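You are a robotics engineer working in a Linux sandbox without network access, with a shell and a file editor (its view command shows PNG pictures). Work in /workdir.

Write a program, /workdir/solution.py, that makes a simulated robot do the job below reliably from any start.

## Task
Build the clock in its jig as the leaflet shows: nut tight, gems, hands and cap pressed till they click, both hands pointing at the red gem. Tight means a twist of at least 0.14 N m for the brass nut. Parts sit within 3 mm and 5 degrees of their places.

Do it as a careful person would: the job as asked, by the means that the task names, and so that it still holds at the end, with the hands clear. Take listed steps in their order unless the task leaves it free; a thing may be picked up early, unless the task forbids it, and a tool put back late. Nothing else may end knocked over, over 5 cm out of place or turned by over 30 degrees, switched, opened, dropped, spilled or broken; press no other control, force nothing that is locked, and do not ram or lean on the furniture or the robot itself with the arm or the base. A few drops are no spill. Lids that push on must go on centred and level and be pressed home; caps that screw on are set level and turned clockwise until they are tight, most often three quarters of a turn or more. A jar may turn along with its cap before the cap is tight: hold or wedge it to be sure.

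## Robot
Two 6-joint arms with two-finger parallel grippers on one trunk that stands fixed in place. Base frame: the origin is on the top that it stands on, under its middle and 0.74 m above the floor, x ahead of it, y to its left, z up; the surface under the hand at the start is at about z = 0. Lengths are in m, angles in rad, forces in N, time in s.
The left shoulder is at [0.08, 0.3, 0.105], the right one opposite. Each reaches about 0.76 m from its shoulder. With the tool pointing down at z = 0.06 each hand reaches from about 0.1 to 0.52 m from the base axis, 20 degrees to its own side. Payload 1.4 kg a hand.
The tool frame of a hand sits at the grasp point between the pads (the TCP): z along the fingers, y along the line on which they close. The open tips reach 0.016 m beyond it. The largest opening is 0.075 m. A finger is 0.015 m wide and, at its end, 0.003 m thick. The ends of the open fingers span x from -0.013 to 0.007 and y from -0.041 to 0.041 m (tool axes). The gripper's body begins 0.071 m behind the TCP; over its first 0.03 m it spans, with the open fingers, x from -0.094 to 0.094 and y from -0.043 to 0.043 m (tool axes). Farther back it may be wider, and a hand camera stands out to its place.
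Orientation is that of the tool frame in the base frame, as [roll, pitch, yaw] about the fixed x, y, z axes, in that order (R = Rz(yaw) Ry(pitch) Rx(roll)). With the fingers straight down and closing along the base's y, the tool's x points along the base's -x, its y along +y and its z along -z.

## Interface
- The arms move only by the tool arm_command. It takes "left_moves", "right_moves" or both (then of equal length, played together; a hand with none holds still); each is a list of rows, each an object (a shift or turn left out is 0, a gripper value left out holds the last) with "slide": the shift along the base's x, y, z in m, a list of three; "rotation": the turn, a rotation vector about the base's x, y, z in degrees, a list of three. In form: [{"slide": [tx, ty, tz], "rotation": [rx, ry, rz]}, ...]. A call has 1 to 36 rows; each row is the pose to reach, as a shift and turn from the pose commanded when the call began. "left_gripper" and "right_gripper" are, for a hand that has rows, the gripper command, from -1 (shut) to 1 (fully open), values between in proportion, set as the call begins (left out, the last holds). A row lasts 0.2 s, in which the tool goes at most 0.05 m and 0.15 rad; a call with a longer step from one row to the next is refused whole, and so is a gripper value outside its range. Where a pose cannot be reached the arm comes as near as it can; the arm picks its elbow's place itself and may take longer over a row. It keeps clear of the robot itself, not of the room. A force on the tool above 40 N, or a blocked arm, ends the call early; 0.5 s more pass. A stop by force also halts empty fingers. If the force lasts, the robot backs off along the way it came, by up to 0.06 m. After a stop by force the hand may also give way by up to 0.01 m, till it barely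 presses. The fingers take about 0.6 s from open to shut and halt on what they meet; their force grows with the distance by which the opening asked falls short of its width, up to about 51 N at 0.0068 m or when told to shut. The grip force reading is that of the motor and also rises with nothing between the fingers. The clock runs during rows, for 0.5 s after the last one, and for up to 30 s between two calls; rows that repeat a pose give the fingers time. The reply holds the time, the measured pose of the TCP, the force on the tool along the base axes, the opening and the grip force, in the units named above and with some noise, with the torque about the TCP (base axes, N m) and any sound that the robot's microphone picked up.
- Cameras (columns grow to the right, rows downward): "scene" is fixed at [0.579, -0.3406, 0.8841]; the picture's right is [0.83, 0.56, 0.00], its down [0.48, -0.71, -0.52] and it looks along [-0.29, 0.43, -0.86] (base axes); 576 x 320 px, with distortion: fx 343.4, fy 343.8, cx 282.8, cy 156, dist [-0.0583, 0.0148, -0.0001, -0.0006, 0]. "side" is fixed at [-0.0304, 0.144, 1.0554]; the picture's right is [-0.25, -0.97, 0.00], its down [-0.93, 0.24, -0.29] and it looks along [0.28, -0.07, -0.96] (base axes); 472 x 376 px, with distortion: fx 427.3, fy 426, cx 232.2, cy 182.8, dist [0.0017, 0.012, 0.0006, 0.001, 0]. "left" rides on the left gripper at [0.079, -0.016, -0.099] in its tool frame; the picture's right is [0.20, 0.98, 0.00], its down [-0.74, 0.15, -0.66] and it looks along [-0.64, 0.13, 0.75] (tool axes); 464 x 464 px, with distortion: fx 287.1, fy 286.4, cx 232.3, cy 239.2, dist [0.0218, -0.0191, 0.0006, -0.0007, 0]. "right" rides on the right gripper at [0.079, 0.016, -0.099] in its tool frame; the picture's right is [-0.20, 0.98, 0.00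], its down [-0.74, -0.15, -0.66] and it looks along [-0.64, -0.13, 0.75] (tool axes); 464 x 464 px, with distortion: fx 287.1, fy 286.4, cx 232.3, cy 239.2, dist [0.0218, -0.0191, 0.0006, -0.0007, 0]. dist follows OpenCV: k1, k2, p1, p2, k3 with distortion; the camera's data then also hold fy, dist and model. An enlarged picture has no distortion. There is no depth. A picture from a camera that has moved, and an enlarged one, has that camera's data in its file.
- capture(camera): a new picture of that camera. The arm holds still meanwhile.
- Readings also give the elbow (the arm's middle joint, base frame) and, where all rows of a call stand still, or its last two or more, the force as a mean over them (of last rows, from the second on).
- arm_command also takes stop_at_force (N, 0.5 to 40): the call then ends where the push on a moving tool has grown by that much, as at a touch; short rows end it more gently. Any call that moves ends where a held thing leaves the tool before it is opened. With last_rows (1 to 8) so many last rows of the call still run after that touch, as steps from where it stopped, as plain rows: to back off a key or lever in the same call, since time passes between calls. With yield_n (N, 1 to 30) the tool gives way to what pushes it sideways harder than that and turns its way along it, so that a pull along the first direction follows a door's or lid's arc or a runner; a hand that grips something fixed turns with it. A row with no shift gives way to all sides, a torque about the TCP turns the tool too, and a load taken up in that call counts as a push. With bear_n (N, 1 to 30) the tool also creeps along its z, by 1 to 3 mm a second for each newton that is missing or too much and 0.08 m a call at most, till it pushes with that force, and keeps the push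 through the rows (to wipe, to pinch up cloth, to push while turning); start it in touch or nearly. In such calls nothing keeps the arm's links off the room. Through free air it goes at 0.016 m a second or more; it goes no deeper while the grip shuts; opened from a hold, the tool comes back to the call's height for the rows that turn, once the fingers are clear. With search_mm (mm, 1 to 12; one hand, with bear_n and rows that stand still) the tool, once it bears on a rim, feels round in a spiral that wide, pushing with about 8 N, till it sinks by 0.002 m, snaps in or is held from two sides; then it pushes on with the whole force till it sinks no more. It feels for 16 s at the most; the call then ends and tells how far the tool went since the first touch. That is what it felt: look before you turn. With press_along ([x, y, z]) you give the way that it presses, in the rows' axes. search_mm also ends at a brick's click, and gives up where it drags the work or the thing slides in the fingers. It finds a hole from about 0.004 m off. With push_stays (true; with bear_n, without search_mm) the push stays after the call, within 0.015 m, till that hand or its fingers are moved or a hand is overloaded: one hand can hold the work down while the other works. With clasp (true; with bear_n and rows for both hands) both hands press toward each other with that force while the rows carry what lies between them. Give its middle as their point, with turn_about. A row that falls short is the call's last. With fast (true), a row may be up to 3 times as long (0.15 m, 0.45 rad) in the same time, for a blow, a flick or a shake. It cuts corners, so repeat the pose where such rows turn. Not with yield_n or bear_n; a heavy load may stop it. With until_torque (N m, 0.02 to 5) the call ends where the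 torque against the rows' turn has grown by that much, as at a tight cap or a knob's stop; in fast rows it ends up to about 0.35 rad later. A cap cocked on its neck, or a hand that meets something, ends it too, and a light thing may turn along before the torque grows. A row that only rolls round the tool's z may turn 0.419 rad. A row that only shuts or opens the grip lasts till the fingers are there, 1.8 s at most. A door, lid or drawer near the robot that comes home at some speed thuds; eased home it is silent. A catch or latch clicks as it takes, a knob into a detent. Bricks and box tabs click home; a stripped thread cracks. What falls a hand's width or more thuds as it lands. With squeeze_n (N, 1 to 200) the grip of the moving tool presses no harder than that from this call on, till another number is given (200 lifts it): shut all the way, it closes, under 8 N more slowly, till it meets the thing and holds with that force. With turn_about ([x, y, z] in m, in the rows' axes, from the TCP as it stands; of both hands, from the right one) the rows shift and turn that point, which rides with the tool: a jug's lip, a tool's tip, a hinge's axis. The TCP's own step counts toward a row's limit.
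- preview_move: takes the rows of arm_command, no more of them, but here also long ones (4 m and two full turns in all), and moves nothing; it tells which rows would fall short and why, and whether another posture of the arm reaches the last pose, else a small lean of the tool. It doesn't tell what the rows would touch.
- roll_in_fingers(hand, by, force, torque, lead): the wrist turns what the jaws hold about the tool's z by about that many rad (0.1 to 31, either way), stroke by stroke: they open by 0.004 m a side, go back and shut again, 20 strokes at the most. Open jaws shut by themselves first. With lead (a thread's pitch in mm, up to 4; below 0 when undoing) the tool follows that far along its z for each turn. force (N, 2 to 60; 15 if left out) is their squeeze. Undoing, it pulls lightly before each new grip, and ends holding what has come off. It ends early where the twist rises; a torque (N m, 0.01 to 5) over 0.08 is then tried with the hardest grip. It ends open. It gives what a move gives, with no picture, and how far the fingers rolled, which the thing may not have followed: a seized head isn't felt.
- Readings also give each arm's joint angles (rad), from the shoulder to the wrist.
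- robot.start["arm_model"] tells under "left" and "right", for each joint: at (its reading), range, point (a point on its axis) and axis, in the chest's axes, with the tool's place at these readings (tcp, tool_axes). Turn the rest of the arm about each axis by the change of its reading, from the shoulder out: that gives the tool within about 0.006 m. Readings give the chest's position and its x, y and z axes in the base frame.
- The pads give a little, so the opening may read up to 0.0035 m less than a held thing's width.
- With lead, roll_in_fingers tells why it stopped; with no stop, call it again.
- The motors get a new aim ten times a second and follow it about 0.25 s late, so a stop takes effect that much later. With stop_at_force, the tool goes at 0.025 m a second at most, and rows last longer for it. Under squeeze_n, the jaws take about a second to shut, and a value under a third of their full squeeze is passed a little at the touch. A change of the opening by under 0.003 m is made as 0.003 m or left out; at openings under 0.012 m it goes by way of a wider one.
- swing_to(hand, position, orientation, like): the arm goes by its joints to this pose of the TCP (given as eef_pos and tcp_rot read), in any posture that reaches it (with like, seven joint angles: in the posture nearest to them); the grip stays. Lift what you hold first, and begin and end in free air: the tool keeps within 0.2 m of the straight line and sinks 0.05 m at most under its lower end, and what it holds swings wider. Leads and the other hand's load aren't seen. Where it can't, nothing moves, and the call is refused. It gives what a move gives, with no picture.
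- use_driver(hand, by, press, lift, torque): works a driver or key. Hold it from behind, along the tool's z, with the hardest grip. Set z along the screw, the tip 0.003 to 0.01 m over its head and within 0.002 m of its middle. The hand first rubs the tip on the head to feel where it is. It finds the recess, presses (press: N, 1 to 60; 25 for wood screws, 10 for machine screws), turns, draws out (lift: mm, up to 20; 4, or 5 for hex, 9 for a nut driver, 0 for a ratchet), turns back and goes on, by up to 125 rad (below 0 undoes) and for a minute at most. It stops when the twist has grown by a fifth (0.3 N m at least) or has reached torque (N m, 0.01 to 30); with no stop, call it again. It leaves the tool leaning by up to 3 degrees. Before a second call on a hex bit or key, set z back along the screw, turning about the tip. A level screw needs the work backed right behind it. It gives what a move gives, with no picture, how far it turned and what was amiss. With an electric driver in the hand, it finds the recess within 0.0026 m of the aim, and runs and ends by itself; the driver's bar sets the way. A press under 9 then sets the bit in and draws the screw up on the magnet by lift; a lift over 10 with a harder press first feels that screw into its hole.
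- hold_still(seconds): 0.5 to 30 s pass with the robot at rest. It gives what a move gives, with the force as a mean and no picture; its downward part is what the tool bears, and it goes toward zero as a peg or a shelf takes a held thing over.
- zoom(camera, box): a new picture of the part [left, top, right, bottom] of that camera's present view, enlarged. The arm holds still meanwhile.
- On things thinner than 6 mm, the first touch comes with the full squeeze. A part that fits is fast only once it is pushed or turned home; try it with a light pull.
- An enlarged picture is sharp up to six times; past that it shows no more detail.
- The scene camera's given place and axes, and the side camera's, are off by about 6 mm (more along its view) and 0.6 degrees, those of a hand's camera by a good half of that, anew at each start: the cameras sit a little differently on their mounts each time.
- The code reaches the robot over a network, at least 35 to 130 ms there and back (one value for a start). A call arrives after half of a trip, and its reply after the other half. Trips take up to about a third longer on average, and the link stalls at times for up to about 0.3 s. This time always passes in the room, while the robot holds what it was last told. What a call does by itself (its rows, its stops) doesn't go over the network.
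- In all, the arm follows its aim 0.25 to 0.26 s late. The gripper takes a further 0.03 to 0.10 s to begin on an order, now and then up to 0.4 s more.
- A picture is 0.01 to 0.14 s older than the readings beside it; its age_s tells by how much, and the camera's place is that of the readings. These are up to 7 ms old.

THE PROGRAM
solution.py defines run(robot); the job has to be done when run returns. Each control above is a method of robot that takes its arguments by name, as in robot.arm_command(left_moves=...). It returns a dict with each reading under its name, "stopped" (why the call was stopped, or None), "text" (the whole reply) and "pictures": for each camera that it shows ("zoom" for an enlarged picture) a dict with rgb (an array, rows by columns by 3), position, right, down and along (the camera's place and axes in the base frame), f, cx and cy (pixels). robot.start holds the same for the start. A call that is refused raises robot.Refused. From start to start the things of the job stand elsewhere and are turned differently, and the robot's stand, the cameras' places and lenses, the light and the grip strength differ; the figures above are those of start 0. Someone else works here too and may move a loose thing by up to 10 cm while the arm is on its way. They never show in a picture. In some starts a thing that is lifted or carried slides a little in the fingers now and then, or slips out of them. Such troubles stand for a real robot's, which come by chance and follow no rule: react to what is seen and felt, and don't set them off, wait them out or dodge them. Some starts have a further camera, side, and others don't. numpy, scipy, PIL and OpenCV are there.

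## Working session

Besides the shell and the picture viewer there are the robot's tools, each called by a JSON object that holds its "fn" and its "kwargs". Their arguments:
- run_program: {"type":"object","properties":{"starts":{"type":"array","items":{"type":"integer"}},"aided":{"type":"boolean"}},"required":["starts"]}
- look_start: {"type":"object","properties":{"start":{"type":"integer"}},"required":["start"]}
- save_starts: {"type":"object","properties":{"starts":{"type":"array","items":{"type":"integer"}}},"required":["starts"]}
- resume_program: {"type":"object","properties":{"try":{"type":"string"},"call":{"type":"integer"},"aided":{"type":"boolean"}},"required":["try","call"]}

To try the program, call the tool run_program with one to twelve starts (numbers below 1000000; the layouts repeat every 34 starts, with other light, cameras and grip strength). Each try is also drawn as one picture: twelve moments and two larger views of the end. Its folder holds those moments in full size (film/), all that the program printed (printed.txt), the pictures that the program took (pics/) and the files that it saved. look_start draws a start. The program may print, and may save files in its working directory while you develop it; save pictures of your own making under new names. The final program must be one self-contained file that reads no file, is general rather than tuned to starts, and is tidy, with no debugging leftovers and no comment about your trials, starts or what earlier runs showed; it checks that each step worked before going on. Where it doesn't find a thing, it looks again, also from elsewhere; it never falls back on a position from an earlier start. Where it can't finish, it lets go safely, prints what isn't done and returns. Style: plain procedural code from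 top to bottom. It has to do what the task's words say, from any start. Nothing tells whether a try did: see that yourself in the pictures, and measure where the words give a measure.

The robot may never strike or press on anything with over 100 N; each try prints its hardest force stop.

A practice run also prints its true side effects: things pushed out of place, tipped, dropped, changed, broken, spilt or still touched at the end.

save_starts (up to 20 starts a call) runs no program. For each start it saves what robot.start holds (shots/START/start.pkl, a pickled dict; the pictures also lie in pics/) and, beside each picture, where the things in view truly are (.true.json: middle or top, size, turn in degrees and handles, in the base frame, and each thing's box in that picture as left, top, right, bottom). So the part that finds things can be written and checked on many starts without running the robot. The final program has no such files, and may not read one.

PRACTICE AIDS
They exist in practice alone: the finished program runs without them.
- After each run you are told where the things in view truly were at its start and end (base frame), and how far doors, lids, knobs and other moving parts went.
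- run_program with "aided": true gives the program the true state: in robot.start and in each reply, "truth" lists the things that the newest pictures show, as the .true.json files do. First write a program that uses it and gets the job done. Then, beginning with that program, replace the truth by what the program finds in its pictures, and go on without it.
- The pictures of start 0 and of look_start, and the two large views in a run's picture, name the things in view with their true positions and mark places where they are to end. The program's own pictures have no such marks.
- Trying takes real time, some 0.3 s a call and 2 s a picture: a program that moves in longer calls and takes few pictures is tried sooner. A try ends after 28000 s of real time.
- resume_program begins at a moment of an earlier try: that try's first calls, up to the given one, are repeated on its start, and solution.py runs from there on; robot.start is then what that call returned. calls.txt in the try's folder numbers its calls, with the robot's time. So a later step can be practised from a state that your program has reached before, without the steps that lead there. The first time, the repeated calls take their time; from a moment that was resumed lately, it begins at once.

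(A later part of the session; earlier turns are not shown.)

```bash
cd /workdir; cat src/70_handle*; 
```

```text
# ---------------------------------------------------------------- picking up and laying down

STILL = [np.zeros(6)]
holding = {hand: None for hand in HANDS}
depth_errors = {hand: [] for hand in HANDS}  # how far from its true place the camera has seen a gripped part, in the tool frame


def gap_of(hand):
    return reading[hand + "_finger_gap"]


def set_gap(hand, gap, squeeze=200):
    return command(hand, STILL * 3, gap=gap, squeeze_n=squeeze)


def press(hand, force, search=None, rows=10):
    """Bears down, with a search after feeling round for a way in."""
    options = {"search_mm": search} if search else {}
    command(hand, STILL * (4 if search else rows), bear_n=force, press_along=[0, 0, -1], **options)


def span_of(kind):
    """The middle of the part in its own frame, and how far it reaches from there."""
    corners = corners_of(kind)
    middle = (corners.min(0) + corners.max(0)) / 2
    return middle, np.linalg.norm(corners - middle, axis=1).max()


def inspect(hand, thing):
    """Takes a close look at a resting part. Returns whether it is there."""
    (middle, span), floors = span_of(thing.kind), floor_map()
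    for reach in (0.013, 0.026):
        view = close_up(hand, placed(thing.T, middle), span + reach + 0.003)
        found = examine(view, thing, reach, floors)
        twins = [twin for twin in all_but(thing) if found and twin.kind in TUMBLING and np.linalg.norm(centre(twin) - centre(found)) < 0.011]
        if found and not any(twin.fixed for twin in twins):
            log("inspect", hand, found.kind, found.T, "q", found.quality, "s", found.score, "moved", (centre(found) - centre(thing)) / MM, "sunk", found.sunk / MM)
            if not (found.kind == "gem" and thing.kind in GEMS and tilt_of(found.T) > 45 * DEG):
                thing.kind = found.kind
            trim[hand] += found.sunk
            thing.T = shifted(found.T, found.sunk * UP)
            for twin in twins:
                forget(twin)
            return True
        log("inspect failed", thing.kind, found and (found.quality, found.score))
    return False


def note_neighbours(view):
    """Takes the place of the tray as this view shows it, and notes the parts that are new."""
    for tray in all_of("tray"):
        if (tray.T[:3, 3] - view.eye) @ view.T[:3, 2] > 0.02 and share_in_sight(view, SHAPES["tray"], tray.T) > 0.25:
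            found = fit([view], SHAPES["tray"], tray.T, [0.5 * DEG, 0.5 * DEG, 2 * DEG, 5 * MM, 5 * MM, 2 * MM], 7 * MM)
            tray.T = flat_at(found.T, 0) if found.quality > 0.55 else tray.T
    find_small([view])


def look_alikes(kind):
    return [kind, "gem"] if kind in TUMBLING else [kind]


def look_for(thing, within):
    """Looks round the place where a part has gone from."""
    forget(thing)
    search(look_alikes(thing.kind), centre(thing), within=within)


def look_afresh(thing):
    """Forgets a part and its loose neighbours, and notes them anew from nearby."""
    for rest in loose(*SMALL):
        if np.linalg.norm(centre(rest) - centre(thing)) < 0.05:
            forget(rest)
    look_for(thing, 0.08)


def look_for_fallen(thing):
    fallen.update(look_alikes(thing.kind))
    look_for(thing, 0.15)


def reach_for(hand, T):
    miss = difference(T, tool(hand))
    if np.linalg.norm(miss[3:]) > 0.015 or np.linalg.norm(miss[:3]) > 12 * DEG:
        park(partner(hand))
        travel(hand, T, holding[hand])
    settle(hand, T, 4 * MM, 4 * MM)


def shut_on(hand, kind, doubt):
    """Shuts gently, so that a part that is met badly doesn't shoot off, and then with the part's squeeze. Returns whether it is gripped."""
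    hardest = GRIPS[kind][2]
    for squeeze in sorted({7, hardest}):
        set_gap(hand, 0.0, squeeze)
        log("gap", kind, squeeze, gap_of(hand) / MM)
        if not (-3.8 if squeeze == hardest else -2.4) * MM - doubt / 3 < gap_of(hand) - width_of(kind) < 1.5 * MM + doubt:
            return False
    return True


def come_down(hand, T):
    """Takes the fingers down round a part. Tips that meet the floor when they are nearly there rest on it lightly."""
    settle(hand, shifted(T, 0.012 * UP), 2 * MM, 5 * MM)
    try:
        return settle(hand, T, 1.6 * MM, 0.9 * MM)
    except Trouble:
        if np.linalg.norm((tool(hand) - T)[:3, 3]) > 4 * MM:
            raise
    press(hand, 1)
    return True


def lift(held):
    """Lifts the part. Where it comes off a post and the board doesn't stay behind, it is put back and False is returned."""
    hand, start, slack = held.hand, tool(held.hand), [1 * DEG, 1 * DEG, 4 * DEG, 4 * MM, 4 * MM, 1 * MM]
    on_post = held.thing.T[2, 3] > POST_TOP - 2 * MM and any(np.linalg.norm((board.T - held.thing.T)[:3, 3]) < 0.1 for board in all_of("board"))
    before = fit([take(hand)], SHAPES["board"], the("board").T, slack, 8 * MM) if on_post else None
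    rise(hand, HOVER)
    if on_post and before.quality > 0.6 and fit([take(hand)], SHAPES["board"], before.T, slack, 4 * MM).quality < 0.6 * before.quality:
        log("BOARD came along", before.quality)
        settle(hand, shifted(start, 5 * MM * UP), 1.5 * MM, 2 * MM)
        press(hand, 2)
        let_go(held, HOVER)
        return False
    return True


def pick_up(thing, pick, step):
    """Grips and lifts the part. Returns how it is held, or None where it isn't as it was thought to be."""
    kind = thing.kind
    for _ in range(4):
        hand = pick.hand
        log("plan", kind, thing.T, hand, pick.T, "lean", pick.lean / DEG, "direct", pick.direct, "rough", pick.rough, pick.total, "gap", pick.gap / MM)
        if opening[hand] != pick.gap:
            set_gap(hand, pick.gap)
        reach_for(hand, shifted(pick.T, hover(kind) * UP))
        if not inspect(hand, thing):
            false_sightings.append(centre(thing))
            look_for(thing, 0.12)
            return None
        if kind in TUMBLING and centre(thing)[2] < TRAY_TOP:
            note_neighbours(take(hand))
            log("things", len(things))
        better = plan(thing, step)
        if thing.kind != kind or better is None:
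            return None
        vars(pick).update(vars(better))
        miss = difference(shifted(pick.T, hover(kind) * UP), tool(hand))
        if pick.hand == hand and np.linalg.norm(miss[3:]) < 9 * MM and np.linalg.norm(miss[:3]) < 12 * DEG:
            break
    else:
        return None
    if opening[hand] != pick.gap:
        set_gap(hand, pick.gap)
    arrived = come_down(hand, pick.T)
    if arrived and pick.higher == ON_FLOOR:
        press(hand, 2)
    log("arrived", arrived, dm(difference(pick.T, tool(hand))))
    if not (arrived and shut_on(hand, kind, 2.5 * MM * pick.rough)):
        set_gap(hand, pick.gap)
        rise(hand, hover(kind))
        return None
    inside = inverse(tool(hand)) @ thing.T
    squared = turn_onto(inside[:3, 2], inside[:3, 2] * [1, pick.rough, 1]) @ inside[:3, :3]
    holding[hand] = Record(hand=hand, thing=thing, pick=pick, direct=pick.direct, slid=False, error=np.median(depth_errors[hand] or [np.zeros(3)], axis=0),
                           inside=by_waist(kind, squared, placed(inside, waist(kind)) * [1, 0, 1]))
    if lift(holding[hand]):
        check_grip(holding[hand])
    return holding[hand]


def still_held(held):
    """The movement may also hang by the thinner parts of its shaft."""
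    return gap_of(held.hand) > (0.5 * MM if held.thing.kind == "movement" else width_of(held.thing.kind) - 4.5 * MM)


def check_grip(held):
    """Looks how the part sits in the fingers now. Returns how clearly that shows, from 0 to 1."""
    hand, kind = held.hand, held.thing.kind
    if not still_held(held):
        raise Trouble(f"the {kind} slipped out of the fingers")
    if kind == "movement" and gap_of(hand) < 5.5 * MM and not held.slid:
        held.inside, held.direct, held.slid = held.inside @ pose(None, -0.02 * UP), False, True
        raise Trouble("the movement has slid down in the fingers")
    middle, span = span_of(kind)
    view = close_up(hand, placed(tool(hand) @ held.inside, middle), span + 0.008)
    expected = view.tool @ by_waist(kind, held.inside[:3, :3], (placed(held.inside, waist(kind)) + held.error) * [1, 0, 1])
    slack = [1 * DEG, 3 * DEG, 5 * DEG if kind in POINTED else 1 * DEG, 1.5 * MM, 0.15 * MM, 2 * MM]
    found = fit_small(view, kind, expected, slack, 1.2 * MM, view.tool[:3, :3])
    if found.quality < 0.5 or np.linalg.norm(centre(found) - placed(expected, waist(kind))) > 1.5 * MM:
        starts = [by_waist(kind, turn(view.tool[:3, 1] * tip * DEG) @ expected[:3, :3], placed(expected, waist(kind)) + view.tool[:3, :3] @ [x * MM, 0, z * MM])
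                  for tip, x, z in ((0, -2.5, 0), (0, 2.5, 0), (0, 0, 2.5), (0, 0, -2.5), (-10, 0, 0), (10, 0, 0), (-22, 0, 0), (22, 0, 0))]
        starts += [T for _, T in overlay(view, kind, [expected] + starts[4:], 6 * MM)[:2]]
        others = [fit_small(view, kind, T, slack, 1.5 * MM, view.tool[:3, :3], expected) for T in starts]
        found = max([found] + others, key=lambda found: found.quality + 0.2 * found.score - 12 * np.linalg.norm(centre(found) - placed(expected, waist(kind))))
    log("in hand", kind, "q", found.quality, "s", found.score, dm(difference(inverse(view.tool) @ found.T, held.inside)), placed(inverse(view.tool) @ found.T, waist(kind)) / MM)
    if found.quality > 0.35:
        held.inside = shifted(inverse(view.tool) @ found.T, -held.error)
    held.thing.T = view.tool @ held.inside
    return found.quality


def let_go(held, height):
    held.thing.T = tool(held.hand) @ held.inside
    holding[held.hand] = None
    set_gap(held.hand, open_gap(held.thing.kind))
    rise(held.hand, height)


def lay_down(held):
    """Sets the part down gently on a free spot, or else where it came from."""
    hand, thing = held.hand, held.thing
    room = room_around(all_but(thing))
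    way = way_to_lay(hand, thing.kind, held.inside, free_spots(thing), room, 0.02) or held.pick
    log("lay", way.T, way.T @ held.inside)
    thing.laid += 1
    reach_for(hand, shifted(way.T, HOVER * UP))
    check_grip(held)
    settle(hand, shifted(way.T, 6 * MM * UP), 2.5 * MM, 2 * MM)
    press(hand, 2)
    log("laid", dm(difference(tool(hand), way.T)), tool(hand) @ held.inside, reading[hand + "_contact_force"])
    let_go(held, hover(thing.kind))
    if not inspect(hand, thing):
        look_for(thing, 0.12)


def find_another(kinds):
    """Searches the table. Where that shows nothing, the part may have been taken for something else, so it starts afresh."""
    near = the("base").T[:3, 3] + [-0.12, -0.05, 0]
    if search(kinds, near, surveyed if "movement" in kinds else ()):
        return
    false_sightings.clear()
    fallen.update(kinds)
    things[:] = [thing for thing in things if thing.fixed or thing.kind not in SMALL]
    if not search(kinds, near, spacing=0.26):
        raise Trouble(f"no {kinds[0]} was found")


def fetch(kind, step):
    """Finds a part of this kind and takes it so that it can go straight to a seat, laying it over if need be."""
    kinds = look_alikes(kind)
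    for _ in range(10):
        if not loose(*kinds):
            find_another(kinds)
        if min(centre(thing)[0] for thing in loose(*kinds)) < NEAR_BODY + 0.02:
            for hand in HANDS:
                park(hand)
        plans = [(pick, thing) for thing in loose(*kinds) if (pick := plan(thing, step))]
        if not plans:
            false_sightings.append(centre(loose(*kinds)[0]))
            look_afresh(loose(*kinds)[0])
            continue
        pick, thing = min(plans, key=lambda entry: entry[0].total + 5 * (entry[1].kind != kind))
        try:
            held = pick_up(thing, pick, step)
        finally:
            if not any(holding.values()):
                failed_picks.append(pick)
        if held and held.direct:
            return held
        if held:
            lay_down(held)
    raise Trouble(f"the {kind} could not be gripped")


def recover(keep):
    """After a mishap: lifts the hands, lays down what they hold unless it is to be kept, and looks for what fell."""
    for hand in HANDS:
        held = holding[hand]
        if held and not still_held(held):
            holding[hand], held.thing.T = None, tool(hand) @ held.inside
            set_gap(hand, open_gap(held.thing.kind))
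        if tool(hand)[2, 3] < 0.11:
            rise(hand, 0.03)
        if held and not holding[hand]:
            look_for_fallen(held.thing)
        elif held and not (keep and held.direct):
            lay_down(held)
```

```bash
cd /workdir; cat src/72_install*; 
```

```text
# ---------------------------------------------------------------- setting parts in

PUSH, SEARCH, TRIES, OVER_PIN = 28, 6, 8, 0.083
# Ever wider ways over a seat on which a part is rubbed to find its hole, in mm ahead and to the left.
STROKES = ([], [(4, 0), (-4, 0)], [(4, 2.7), (-4, 2.7), (-4, -2.7), (4, -2.7)])
# The gap between the finger tips for pressing on a part, and the height of its top, in mm.
TOPS = {"rubber washer": (13, 4), "steel washer": (13, 2), "hour hand": (6, 8), "minute hand": (6, 8), "cap": (0, 12), **dict.fromkeys(GEMS, (0, 13.2))}

flaws = []


def move_jig(change):
    for thing in things:
        if thing.fixed:
            thing.T = change @ thing.T


def check_host(hand, host, least=0.2):
    """Takes the place of the base or the dial anew, as this hand's camera sees it from where it is."""
    view, shape = take(hand), SHAPES[host.kind]
    slack = [0.7 * DEG, 0.7 * DEG, 2 * DEG, 4 * MM, 4 * MM, 2.5 * MM]
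    found = fit([view], shape, host.T, slack, 4 * MM)
    if found.quality < 0.5 or np.linalg.norm((found.T - host.T)[:3, 3]) > 3 * MM:
        starts = match(view, shape, [shifted(host.T, z * MM * UP) for z in (-4, 0, 4)], grid([0.014, 0.014, 0], 2 * MM), 2 * MM)
        found = max([found] + [fit([view], shape, T, slack, 2.5 * MM, expected=host.T) for _, T in starts[:2]], key=lambda found: found.quality)
    log("host", host.kind, "q", found.quality, dm(difference(found.T, host.T)))
    if found.quality < least:
        raise Trouble(f"the {hand} camera does not show the {host.kind}")
    if host.fixed:
        move_jig(found.T @ inverse(host.T))
    host.T = found.T


def seat_of(step, height=0.0):
    return step.host.T @ step.spun @ pose(None, UP * height)


def over_seat(held, step, height):
    """The pose of the tool that holds the part this high over its seat."""
    return seat_of(step, height) @ inverse(held.inside)


def offset_from_seat(held, step):
    return placed(inverse(seat_of(step)), (tool(held.hand) @ held.inside)[:3, 3])


def come_onto(held, step):
    """Comes down to just over where the part enters. The joints keep their aim best on a way that goes on downward."""
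    for tries in range(5):
        for above in (9, 6, 3) if tries or offset_from_seat(held, step)[2] < step.entry + 7.5 * MM else (6, 3):
            follow(held.hand, [over_seat(held, step, step.entry + above * MM)], 0.004)
        log("onto", offset_from_seat(held, step) / MM)
        if np.hypot(*offset_from_seat(held, step)[:2]) < (1.1 + 0.2 * tries) * MM:
            return


def line_up(held, step):
    """Brings the part over its seat, looking at both before each move."""
    kind = held.thing.kind
    for looks in range(6):
        check_host(held.hand, step.host)
        if check_grip(held) < 0.45 and "hand" in kind:
            held.direct = False
            raise Trouble(f"the blade of the {kind} does not show between the fingers")
        if kind not in POINTED:
            step.spun = step.spun @ level((0, 0, 0), yaw_of(inverse(seat_of(step)) @ held.thing.T))
        off, askew = offset_from_seat(held, step), np.linalg.norm(difference(held.thing.T, seat_of(step))[:3])
        log("off", off / MM, askew / DEG)
        if np.hypot(*off[:2]) < 3.5 * MM and askew < (3 + 0.3 * looks) * DEG:
            return
        settle(held.hand, over_seat(held, step, step.entry + 10 * MM), 1.8 * MM, 2 * MM)
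    raise Trouble(f"the {kind} could not be lined up")


def crooked(held):
    """Whether the gem sits askew between the pads."""
    return abs(held.inside[1, 2]) > np.sin(4 * DEG) or gap_of(held.hand) > width_of(held.thing.kind) - 0.6 * MM


def gauge_depth(held, step):
    """Stands the gem's stem on the dial beside its hole. The height at which it then shows tells how the camera misjudges distance."""
    hand = held.hand
    inward = -7 * MM * unit((seat_of(step) - step.host.T)[:3, 3] * [1, 1, 0])
    settle(hand, shifted(over_seat(held, step, step.entry + 4 * MM), inward), 1.5 * MM, 2 * MM)
    press(hand, 3)
    check_host(hand, step.host)
    check_grip(held)
    sight = unit(placed(held.inside, waist(held.thing.kind)) - mount(hand)[:3, 3])
    too_high = np.clip(offset_from_seat(held, step)[2] - step.entry, -5 * MM, 5 * MM)
    log("gauge", hand, offset_from_seat(held, step) / MM, reading[hand + "_contact_force"])
    change = sight * too_high / min(tool(hand)[2, :3] @ sight, -0.6)
    held.inside, held.error = shifted(held.inside, -change), held.error + change
    if not crooked(held):
        depth_errors[hand].append(held.error)
    rise(hand, 5 * MM)


def sink_to(held, step, height, force):
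    """Lets the part down till it bears. Where it does so too high it is slid to the middle, and then felt in."""
    press(held.hand, force)
    for tries in range(4):
        log("sunk to", offset_from_seat(held, step) / MM, reading[held.hand + "_contact_force"])
        if not still_held(held):
            break
        if offset_from_seat(held, step)[2] < height + 3.5 * MM:
            return
        if tries == 0:
            rub(held, step, [])
        if tries < 3:
            press(held.hand, force, SEARCH if tries == 1 else None)
    raise Trouble(f"the {held.thing.kind} does not go down to its seat")


def clicked():
    """Whether the part has clicked home and has not popped out again."""
    heard = " ".join(sounds)
    return max(heard.rfind("snap"), heard.rfind("click")) > heard.rfind("pop")


def lower_movement(held, step):
    sink_to(held, step, 0.0, 6)


def thread_on(held, step, height):
    """Lowers a ring over the shaft to this height, step by step, and looks that it hasn't caught on the way."""
    for at in (step.entry - 2 * MM, step.entry - 7 * MM, step.entry - 12 * MM, height):
        follow(held.hand, [over_seat(held, step, at)], 0.004)
        log("ring", offset_from_seat(held, step) / MM)
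    check_grip(held)
    log("ring at", offset_from_seat(held, step) / MM, tilt_of(held.thing.T) / DEG)
    if np.hypot(*offset_from_seat(held, step)[:2]) > 4.5 * MM or tilt_of(held.thing.T) > 15 * DEG:
        held.direct = False
        raise Trouble(f"the {held.thing.kind} does not go over the shaft")


def lower_washer(held, step):
    """From the top of the thread the washer slides down by itself."""
    thread_on(held, step, step.drop)


def lower_nut(held, step):
    thread_on(held, step, 0.014)
    sink_to(held, step, step.drop, 3)


def rub(held, step, stroke):
    """Slides the part along the stroke and to the middle of its seat, under a light push. The arm yields a little before it slides."""
    ahead = unit(-tool(held.hand)[:3, 0] * [1, 1, 0])
    off = (tool(held.hand) @ held.inside - seat_of(step))[:3, 3] * [1, 1, 0]
    if np.linalg.norm(off) > 5 * MM or not still_held(held):
        raise Trouble(f"the {held.thing.kind} has skidded off its seat")
    way, end = [np.eye(4)], -off - (0 if stroke else 1.5 * MM) * unit(off)
    for place in [(x * ahead + y * np.cross(UP, ahead)) * MM - off for x, y in stroke] + [end] * 3:
        way += between(way[-1], pose(None, place), 1.2 * MM, 1)
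    command(held.hand, [difference(T, way[0]) for T in way[1:]], bear_n=5, press_along=[0, 0, -1])
    log("rubbed to", offset_from_seat(held, step) / MM, reading[held.hand + "_contact_force"])


def press_in(held, step):
    """Presses the part till it clicks, rubbing it over its seat while it doesn't. One that is in without a click is left there.

    After the click some push is kept on, or the hand would pull the part out again as it springs back.
    """
    hand, entered = held.hand, max(step.entry - 3.5 * MM, 2.9 * MM)
    press(hand, 5)
    log("touched at", offset_from_seat(held, step) / MM, reading[hand + "_contact_force"])
    for stroke in STROKES:
        if stroke or np.hypot(*offset_from_seat(held, step)[:2]) > 0.9 * MM:
            rub(held, step, stroke)
        if not clicked() and offset_from_seat(held, step)[2] < max(entered, 7.5 * MM * (stroke is STROKES[-1])):
            press(hand, PUSH)
            log("pressed to", offset_from_seat(held, step) / MM, reading[hand + "_contact_force"])
            press(hand, 7 if clicked() else 1, rows=5)
            log("relaxed to", offset_from_seat(held, step) / MM, reading[hand + "_contact_force"])
        if clicked():
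            return
    check_host(hand, step.host)
    check_grip(held)
    log("no click at", offset_from_seat(held, step) / MM)
    on_pin = step.entry > 0.01 and offset_from_seat(held, step)[2] < entered
    if np.linalg.norm(offset_from_seat(held, step) / ([3 * MM, 3 * MM, 1] if on_pin else [1.7 * MM, 1.7 * MM, 5 * MM])) > 1:
        rise(hand, 5 * MM)
        if not clicked():
            raise Trouble(f"the {held.thing.kind} does not find its way in")
        press(hand, 1)


def press_on_top(held, step, force):
    """Pushes the part down with the finger tips, which straddle the shaft where that stands out."""
    hand, (gap, top) = held.hand, TOPS[held.thing.kind]
    R = tool(hand)[:3, :3]
    lowest = [np.clip(-60 * R[2, 0], -5, 5) * MM, 0, 0.016]
    set_gap(hand, gap * MM)
    for height, allowed in ((0.018, 2 * MM), (0.008, 0.8 * MM)):
        settle(hand, pose(R, seat_of(step, top * MM + height)[:3, 3] - R @ lowest), allowed, 2 * MM)
    press(hand, force)
    log("pressed on top", placed(inverse(seat_of(step)), placed(tool(hand), lowest)) / MM, reading[hand + "_contact_force"])
    press(hand, 1, rows=5)
    rise(hand, 0.03)
    set_gap(hand, open_gap(held.thing.kind))


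def lie_on_seat(held, step):
    """Looks how the part lies, in the frame of its seat. None where it isn't about on the seat."""
    hand, kind = held.hand, held.thing.kind
    check_host(hand, step.host)
    view = close_up(hand, seat_of(step)[:3, 3], span_of(kind)[1] + 0.02)
    starts = [seat_of(step, height) for height in (0, 4 * MM)]
    if "hand" in kind:
        turned = [seat_of(step, height * MM) @ level((0, 0, 0), yaw * DEG) for height in (0, 4, 8) for yaw in range(0, 360, 8)]
        starts += [T for _, T in trace(view, kind, turned, 1.6 * MM)[:4]]
    found = max((fit_small(view, kind, T, [5 * DEG] * 3 + [2 * MM, 2 * MM, 3 * MM], 2 * MM) for T in starts), key=lambda found: found.quality)
    lies = inverse(seat_of(step)) @ found.T
    log("lies", kind, lies, found.quality, found.score)
    return lies if found.quality > 0.45 and np.hypot(*lies[:2, 3]) < 4 * MM else None


def lies_home(held, step):
    lies = lie_on_seat(held, step)
    return lies is not None and abs(lies[2, 3]) < 5.5 * MM and tilt_of(lies) < 9 * DEG


def movement_is_in(held, step):
    """Looks from where the hand is, and in doubt from higher up on either side."""
    return lies_home(held, step) or any(look_from_above(held.hand, seat_of(step)[:3, 3], aside * DEG) and lies_home(held, step) for aside in (40, -40))


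def washer_is_down(held, step):
    if lies_home(held, step):
        return True
    press_on_top(held, step, 3)
    return lies_home(held, step)


def nut_is_on(held, step):
    """Feels for the nut on the thread."""
    hand = held.hand
    settle(hand, over_seat(held, step, step.drop), 2 * MM, 2 * MM)
    set_gap(hand, 0.0, 10)
    there = still_held(held)
    set_gap(hand, open_gap("nut"))
    rise(hand, 0.035)
    return there


def has_clicked(held, step):
    for _ in range(2):
        if not clicked() and lies_home(held, step):
            press_on_top(held, step, PUSH)
    log("placed", lies_home(held, step))
    return clicked()


def turn_on_shaft(held, step, lies):
    """Pinches the hub of a clock hand above its blade and turns it toward its place."""
    hand, R = held.hand, held.inside[:3, :3].T
    grip = pose(R, [0, 0, max(lies[2, 3], 0) + 4.2 * MM] - R @ [0, 0, 0.016])
    first, last = (seat_of(step) @ level((0, 0, 0), np.clip(share * yaw_of(lies), -0.5, 0.5)) @ grip for share in (0.5, -0.5))
    set_gap(hand, open_gap(held.thing.kind))
    settle(hand, shifted(first, 0.012 * UP), 1.5 * MM, 3 * MM)
    settle(hand, first, 1 * MM, 0.9 * MM)
    set_gap(hand, 0.0, 15)
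    follow(hand, [last])
    set_gap(hand, open_gap(held.thing.kind))
    rise(hand, 0.03)


def points_at_twelve(held, step):
    """Turns a clock hand that has not clicked yet to the red gem and presses it. After the click it no longer turns."""
    for tries in range(5):
        set_gap(held.hand, 0.05)
        lies = lie_on_seat(held, step)
        if clicked() and lies is not None and abs(yaw_of(lies)) > 5 * DEG:
            flaws.append(f"aiming the {held.thing.kind} at the red gem")
        if clicked() or lies is None:
            break
        if abs(yaw_of(lies)) > (2.5 + 0.5 * tries) * DEG:
            turn_on_shaft(held, step, lies)
        else:
            press_on_top(held, step, PUSH)
    return clicked()


def set_in(held, step, missed):
    """Takes the part to its seat, lets go and checks it. One that slips out over the seat may have dropped into it."""
    hand, thing = held.hand, held.thing
    way = way_to_set(hand, thing.kind, held.inside, step, room_around(all_but(thing)), 0.01)
    if way is None:
        held.direct = False
        raise Trouble(f"the {thing.kind} cannot reach its seat as it is held")
    step.spun = way.spun
    sounds.clear()
    reach_for(hand, shifted(way.T, (step.entry + 0.010) * UP))
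    try:
        line_up(held, step)
        if thing.kind in GEMS and (len(depth_errors[hand]) < 3 or missed or crooked(held)):
            gauge_depth(held, step)
            line_up(held, step)
        come_onto(held, step)
        step.lower(held, step)
    except Trouble as trouble:
        log("TROUBLE in set_in", trouble, still_held(held))
        if still_held(held) and not clicked():
            raise
    let_go(held, max(OVER_PIN - placed(tool(hand), 0.016 * UP)[2], 0.0))
    thing.T = step.host.T @ way.seat
    if not step.is_home(held, step):
        look_for_fallen(thing)
        raise Trouble(f"the {thing.kind} is not home")
    thing.T, thing.fixed = step.host.T @ way.seat, True


def install(kind, step):
    """Sets a part of this kind in a free seat of the step, and tries again where that fails."""
    for attempt in range(TRIES):
        try:
            if attempt:
                recover(keep=attempt % 2 == 1)
            return set_in(holding["left"] or holding["right"] or fetch(kind, step), step, attempt > 0)
        except Trouble as trouble:
            print(f"{kind}: {trouble}")
            log("TROUBLE", kind, trouble)
    raise Trouble(f"the {kind} could not be set in")
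```

```bash
cd /workdir; cat src/60_plan* src/90_job*
```

```text
# ---------------------------------------------------------------- choosing grasps

# Width between the pads, and how high over the part's underside the finger tips end, in mm; the squeeze in N.
GRIPS = {"movement": (8, 19, 200), "rubber washer": (23.3, -2.5, 7), "steel washer": (22, -2.5, 20), "nut": (22, 1, 200),
         "hour hand": (14, 2.4, 200), "minute hand": (14, 2.4, 200), "cap": (13, 2.2, 200), **dict.fromkeys(GEMS, (16, 2.3, 200))}
HOVER, NEAR_BODY = 0.022, 0.22
ON_FLOOR = 3  # mm higher than that for a washer that lies flat: the tips then rest on its floor, and must be level to hold it
BLADE_IN_SIGHT = {"left": 5, "right": -5}  # degrees from straight ahead at which the camera sees a blade between the fingers

failed_picks = []


def width_of(kind):
    return GRIPS[kind][0] * MM


def hover(kind):
    """How far over its grasp the fingers are clear of the part."""
    return HOVER + 0.018 * (kind == "movement")


def open_gap(kind, spare=9):
    return width_of(kind) + (spare + 5 * (kind == "movement")) * MM


def grasp(kind, azimuth, lean, higher):
    """A pose of the tool in the part's frame."""
    R = hand_turn(azimuth, lean)
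    across, depth = 0.0, 3.5 * MM
    if abs(lean) < 38 * DEG:
        across = np.clip(8 * np.sin(lean), -3, 3) * MM
        depth = (waist(kind)[2] - GRIPS[kind][1] * MM - (6.25 * MM - abs(across)) * abs(np.sin(lean))) / np.cos(lean)
    return pose(R, waist(kind) - R @ [0.25 * MM + across, 0, 0.016 - depth + higher])


def strain(hand, T, rise, margin, care=7):
    """How awkward it is to hold T and to rise from it; infinite where the joints have less than margin left.

    care: how much it counts that the arm gets unsteady when it is stretched.
    """
    (q, low), (_, high) = joints_for(hand, T), joints_for(hand, shifted(T, rise * UP))
    room = min(low, high)
    stretched, cramped = np.linalg.norm((T[:3, 3] - ARM_BASE[hand])[:2]) - 0.44, 0.2 - np.linalg.norm(from_foot(T))
    return np.inf if room < margin else 2 * max(0.3 - room, 0) + 0.06 * abs(q[5]) + 0.15 * abs(q[4]) + care * max(stretched, 0) + 12 * max(cramped, 0)


def ways_to_pick(thing, room, rough):
    """Yields the grasps that can be reached, the easiest first. Rough ones take a tilted part as if it stood upright."""
    kind, T = thing.kind, thing.T
    if kind not in POINTED:
        T = pose(turn(UP * np.arctan2(T[1, 2], T[0, 2])) @ turn([0, tilt_of(T), 0]), T[:3, 3])
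    frame = by_waist(kind, np.eye(3), centre(thing) - 3 * MM * UP) if rough else T
    heights = (0, 1, 2, 4, 5) if rough else (-2.5, 0, 1, 2, ON_FLOOR) if "washer" in kind else (0, 1, 2)
    failed = [pick for pick in failed_picks if np.linalg.norm(pick.T[:3, 3] - centre(thing)) < 0.03]
    ways = []
    for azimuth in (-15, -5, 5, 15, 165, 180, 195) if "hand" in kind else range(0, 360, 15):
        for lean in range(-180, 180, 5):
            R = frame[:3, :3] @ hand_turn(azimuth * DEG, lean * DEG)
            if R[2, 2] < -np.cos(41 * DEG) and abs(R[2, 1]) < 0.2:
                G = frame @ grasp(kind, azimuth * DEG, lean * DEG, 0)
                for hand in HANDS:
                    cost = strain(hand, G, hover(kind), 0.06) + abs(lean) * DEG + 0.3 * tilt_of(-R) + 3 * abs(R[2, 1])
                    cost += 2 * hidden(room.fine, (G @ mount(hand))[:3, 3] + HOVER * UP, centre(thing)[None])[0]
                    if "hand" in kind:
                        cost += abs(lean) * DEG + 1.5 * abs(np.sin((azimuth + BLADE_IN_SIGHT[hand]) * DEG))
                    if np.linalg.norm((tool(hand) - G)[:3, 3]) < 0.05:
                        cost += 0.4 * np.linalg.norm(difference(tool(hand), G)[:3]) - 0.4
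                    cost += sum(0.2 + 0.4 * (np.linalg.norm(difference(pick.T, G)[:3]) < 0.5) for pick in failed if pick.hand == hand)
                    ways += [(cost + max(0.4 * higher, 0.1 * higher) + 0.25 * abs(lean) * (higher == ON_FLOOR) + 0.04 * (15 - spare),
                              hand, azimuth, lean, higher, spare) for higher in heights for spare in (15, 9, 6) if cost < np.inf]
    for cost, hand, azimuth, lean, higher, spare in sorted(ways):
        G, gap = frame @ grasp(kind, azimuth * DEG, lean * DEG, higher * MM), open_gap(kind, spare + 2 * rough)
        if fits(room, G, gap):
            yield Record(cost=cost, hand=hand, T=G, gap=gap, inside=inverse(G) @ T, lean=lean * DEG, rough=rough, higher=higher,
                         key=(hand, lean, azimuth * (rough or kind in POINTED)))


def way_to_set(hand, kind, inside, step, room, margin):
    """The easiest pose of the tool that puts the held part in one of the step's free seats, or None."""
    if tilt_of(-inside) > 38 * DEG:
        return None
    ways = []
    for seat in step.seats:
        for spin in [0] if kind in POINTED else range(0, 360, 10):
            spun = seat @ level((0, 0, 0), spin * DEG)
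            T = step.host.T @ spun @ inverse(inside)
            ways.append(Record(cost=strain(hand, T, step.entry + 0.012, margin, 10 if kind in GEMS else 20), seat=seat, spun=spun, T=T))
    for way in sorted(ways, key=lambda way: way.cost):
        if way.cost < np.inf and fits(room, shifted(way.T, (step.drop + 4 * MM) * UP), open_gap(kind)):
            return way
    return None


def free_spots(thing):
    """Free places that both arms reach, each with a cost.

    Gems and the cap go between the holes of the tray if they can. So does the steel washer, which hardly shows on the table.
    """
    def ranked(spots, margin):
        spots = spots[height_at(height_map(all_but(thing), margin), spots) < spots[:, 2] + MM]
        left, right = (np.linalg.norm(spots - ARM_BASE[hand], axis=1) for hand in HANDS)
        crowded = height_at(height_map(all_but(thing), 0.024), spots) > spots[:, 2] + MM
        chosen = []
        for spot in spots[np.argsort(np.maximum(left, right - 0.04) + np.maximum(0.18 - spots[:, 0], 0) + 0.04 * crowded)]:
            if len(chosen) < 6 and all(np.linalg.norm(spot - rest) > 0.035 for rest in chosen):
                chosen.append(spot)
        return [(0.05 * ((rank - thing.laid) % len(chosen)), spot) for rank, spot in enumerate(chosen)]

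    on_table = ranked([0.29, 0.0, 0] + grid([0.15, 0.3, 0], 0.01), 0.04)
    if thing.kind not in TUMBLING + ("steel washer",) or not all_of("tray"):
        return on_table
    spots = [(x * MM, y * MM, 0) for x in (-20, 20) for y in (-40, 0, 40)] if thing.kind in TUMBLING else grid([0.04, 0.06, 0], 0.01)
    return ranked(placed(the("tray").T, spots + TRAY_TOP * UP), 0.012) + [(cost + 6, spot) for cost, spot in on_table[:2]]


def way_to_lay(hand, kind, inside, spots, room, margin):
    """A pose of the tool that lays the held part down in a way in which it rests, as upright as can be and handy for the left arm."""
    ways = []
    for lean in np.arange(-45, 46, 1.5) * DEG:
        leaned = hand_turn(0, lean) @ inside[:3, :3]
        tilt = tilt_of(leaned)
        unrest = np.abs(tilt - np.array(SMALL["red gem" if kind in GEMS else kind]) * DEG).min()
        for cost, spot in spots if unrest < (4 if kind in GEMS else 55 if "washer" in kind else 30) * DEG else ():
            for heading in bearing_of(hand, spot) + np.arange(-105, 106, 15) * DEG:
                R = turn(UP * heading) @ leaned
                ahead = yaw_of(R) if kind in POINTED else np.arctan2(-R[1, 2], -R[0, 2])
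                unhandy = abs(wrap(ahead - bearing_of("left", spot))) * (0.6 if kind in POINTED else 0.3 * np.sin(tilt))
                ways.append((cost + 2 * tilt + 4 * unrest + 0.3 * abs(lean) + unhandy, spot, R))
    best = None
    for cost, spot, R in sorted(ways, key=lambda way: way[0]):
        if best and cost > best.cost:
            break
        T = by_waist(kind, R, spot * [1, 1, 0] + UP * waist_height(kind, R, spot[2], spot)) @ inverse(inside)
        cost += strain(hand, T, HOVER, margin)
        if cost < (best.cost if best else np.inf) and height_at(room.fine, placed(T @ inside, corners_of(kind))).max() < spot[2] + MM:
            if fits(room, shifted(T, (3 if "washer" in kind else 1) * MM * UP), open_gap(kind)):
                best = Record(cost=cost, T=T)
    return best


def is_allowed(hand, T):
    """Asks whether the robot would let the hand come down to T, where that is near its body."""
    if T[0, 3] > NEAR_BODY:
        return True
    if np.linalg.norm((tool(partner(hand)) - T)[:3, 3]) < 0.1:
        return False
    T = shifted(T, -3 * MM * unit(from_foot(T)))
    steps = [difference(as_read(hand, at), read_pose[hand]) for at in way_to(hand, shifted(T, HOVER * UP), None, 0.3) + [T]]
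    for before, step in zip(steps, steps[1:]):
        if np.linalg.norm((step - before)[:3]) > np.pi:  # a turn of more than half a circle has to go on the same way round
            step[:3] -= 2 * np.pi * unit(step[:3])
    answer = call("preview_move", **{hand + "_moves": as_rows(steps)})["text"]
    log("preview", hand, T, answer[:200])
    return "would meet" not in answer and "no clear posture" not in answer


def best_pick(thing, step, room, rough):
    """A grasp that takes the part straight to a seat, else one that lays it down handier, else None."""
    picks, best, endings, asked = [], None, {}, {}

    def allowed(pick):
        way = (pick.hand, *pick.T[:3, :3].round(2).flat)
        if way not in asked:
            asked[way] = is_allowed(pick.hand, pick.T)
        return asked[way]

    for pick in ways_to_pick(thing, room, rough):
        if best and pick.cost > best.total:
            break
        picks.append(pick)
        if abs(pick.lean) < 33 * DEG and thing.kind != "gem" and not rough:
            if pick.key not in endings:
                endings[pick.key] = way_to_set(pick.hand, thing.kind, pick.inside, step, room, 0.08)
            pick.total, pick.direct = pick.cost + (endings[pick.key].cost if endings[pick.key] else np.inf), True
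            if pick.total < (best.total if best else np.inf) and allowed(pick):
                best = pick
    if best and best.total < 1.6:
        return best
    spots, tried = free_spots(thing), set()
    for pick in picks:
        if pick.key not in tried and len(tried) < 8 and allowed(pick):
            tried.add(pick.key)
            laying = way_to_lay(pick.hand, thing.kind, pick.inside, spots, room, 0.06)
            total = 1.0 + rough + 2 * ("washer" in thing.kind) + 0.5 * (pick.cost + laying.cost) if laying else np.inf
            if total < (best.total if best else np.inf):
                best = Record(**{**vars(pick), "total": total, "direct": False})
    return best


def plan(thing, step):
    """The best grasp, asking less of it and of the room round the hand where there is none."""
    for margin in (10 * MM, 3 * MM):
        room = room_around(all_but(thing), margin)
        pick = best_pick(thing, step, room, False) or thing.kind in TUMBLING and best_pick(thing, step, room, True)
        if pick:
            return pick
    return None


# ---------------------------------------------------------------- the job

GEM_HOURS = {"red gem": (12,), "blue gem": (3, 6, 9), "green gem": (1, 4, 7, 10), "pink gem": (2, 5, 8, 11)}
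JOB = ["movement", "rubber washer", "dial", "steel washer", "nut",
       *[kind for kind, hours in GEM_HOURS.items() for _ in hours], "hour hand", "minute hand", "cap"]
# On what a part goes, how it is lowered and checked, and in mm: how high its seat is on that, how far over the seat it enters, and is let go.
SEATS = {
    "movement": ("base", lower_movement, movement_is_in, 20, 20, 0),
    "rubber washer": ("base", lower_washer, washer_is_down, 36, 39, 21),
    "steel washer": ("dial", lower_washer, washer_is_down, 4, 31, 13),
    "nut": ("dial", lower_nut, nut_is_on, 6, 29, 6),
    **dict.fromkeys(GEM_HOURS, ("dial", press_in, has_clicked, 4, 4, 0)),
    "hour hand": ("dial", press_in, points_at_twelve, 14, 20.5, 0),
    "minute hand": ("dial", press_in, points_at_twelve, 22, 12.5, 0),
    "cap": ("dial", press_in, has_clicked, 30, 4.5, 0),
}


def step_for(kind):
    host, lower, is_home, height, entry, drop = SEATS[kind]
    places = [turn(-UP * hour * np.pi / 6) @ [GEM_RING, 0, 0] for hour in GEM_HOURS[kind]] if kind in GEM_HOURS else [np.zeros(3)]
    seats = [level(place + height * MM * UP) for place in places]
    taken = [thing.T[:3, 3] for thing in all_of(kind) if thing.fixed]
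    seats = [seat for seat in seats if all(np.linalg.norm((the(host).T @ seat)[:3, 3] - place) > 0.01 for place in taken)]
    return Record(host=the(host), seats=seats, entry=entry * MM, drop=drop * MM, lower=lower, is_home=is_home)


def do(item):
    if item == "dial":
        fit_dial()
    else:
        install(item, step_for(item))
    if item == "nut":
        checkpoint("nut on")
        tighten_nut()


def clear_hands():
    """Lays down what is still held, at the last try right where the hand is, and takes both hands away from the clock."""
    for hand in sorted(HANDS, key=lambda hand: (holding[hand] is None, hand == "left")):
        for tries_left in (2, 1, 0):
            try:
                if holding[hand] and not tries_left:
                    press(hand, 2, rows=30)
                    let_go(holding[hand], HOVER)
                if tool(hand)[2, 3] < 0.1:
                    rise(hand, 0.04)
                if holding[hand] and still_held(holding[hand]):
                    lay_down(holding[hand])
                park(hand)
                break
            except Trouble as trouble:
                print(f"{hand} hand: {trouble}")


def run(given):
    global robot
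    robot = given
    take_readings(robot.start)
    left_to_do = list(JOB)
    try:
        survey()
        checkpoint("survey")
        while left_to_do:
            do(left_to_do[0])
            checkpoint(left_to_do[0])
            left_to_do.pop(0)
    except Exception as trouble:  # whatever has gone wrong, the hands are still to be cleared
        print(f"Stopped: {trouble}.")
        log("STOPPED", trouble)
    clear_hands()
    print("Not done: " + ", ".join(flaws + left_to_do) if flaws + left_to_do else "The clock is built.")
```

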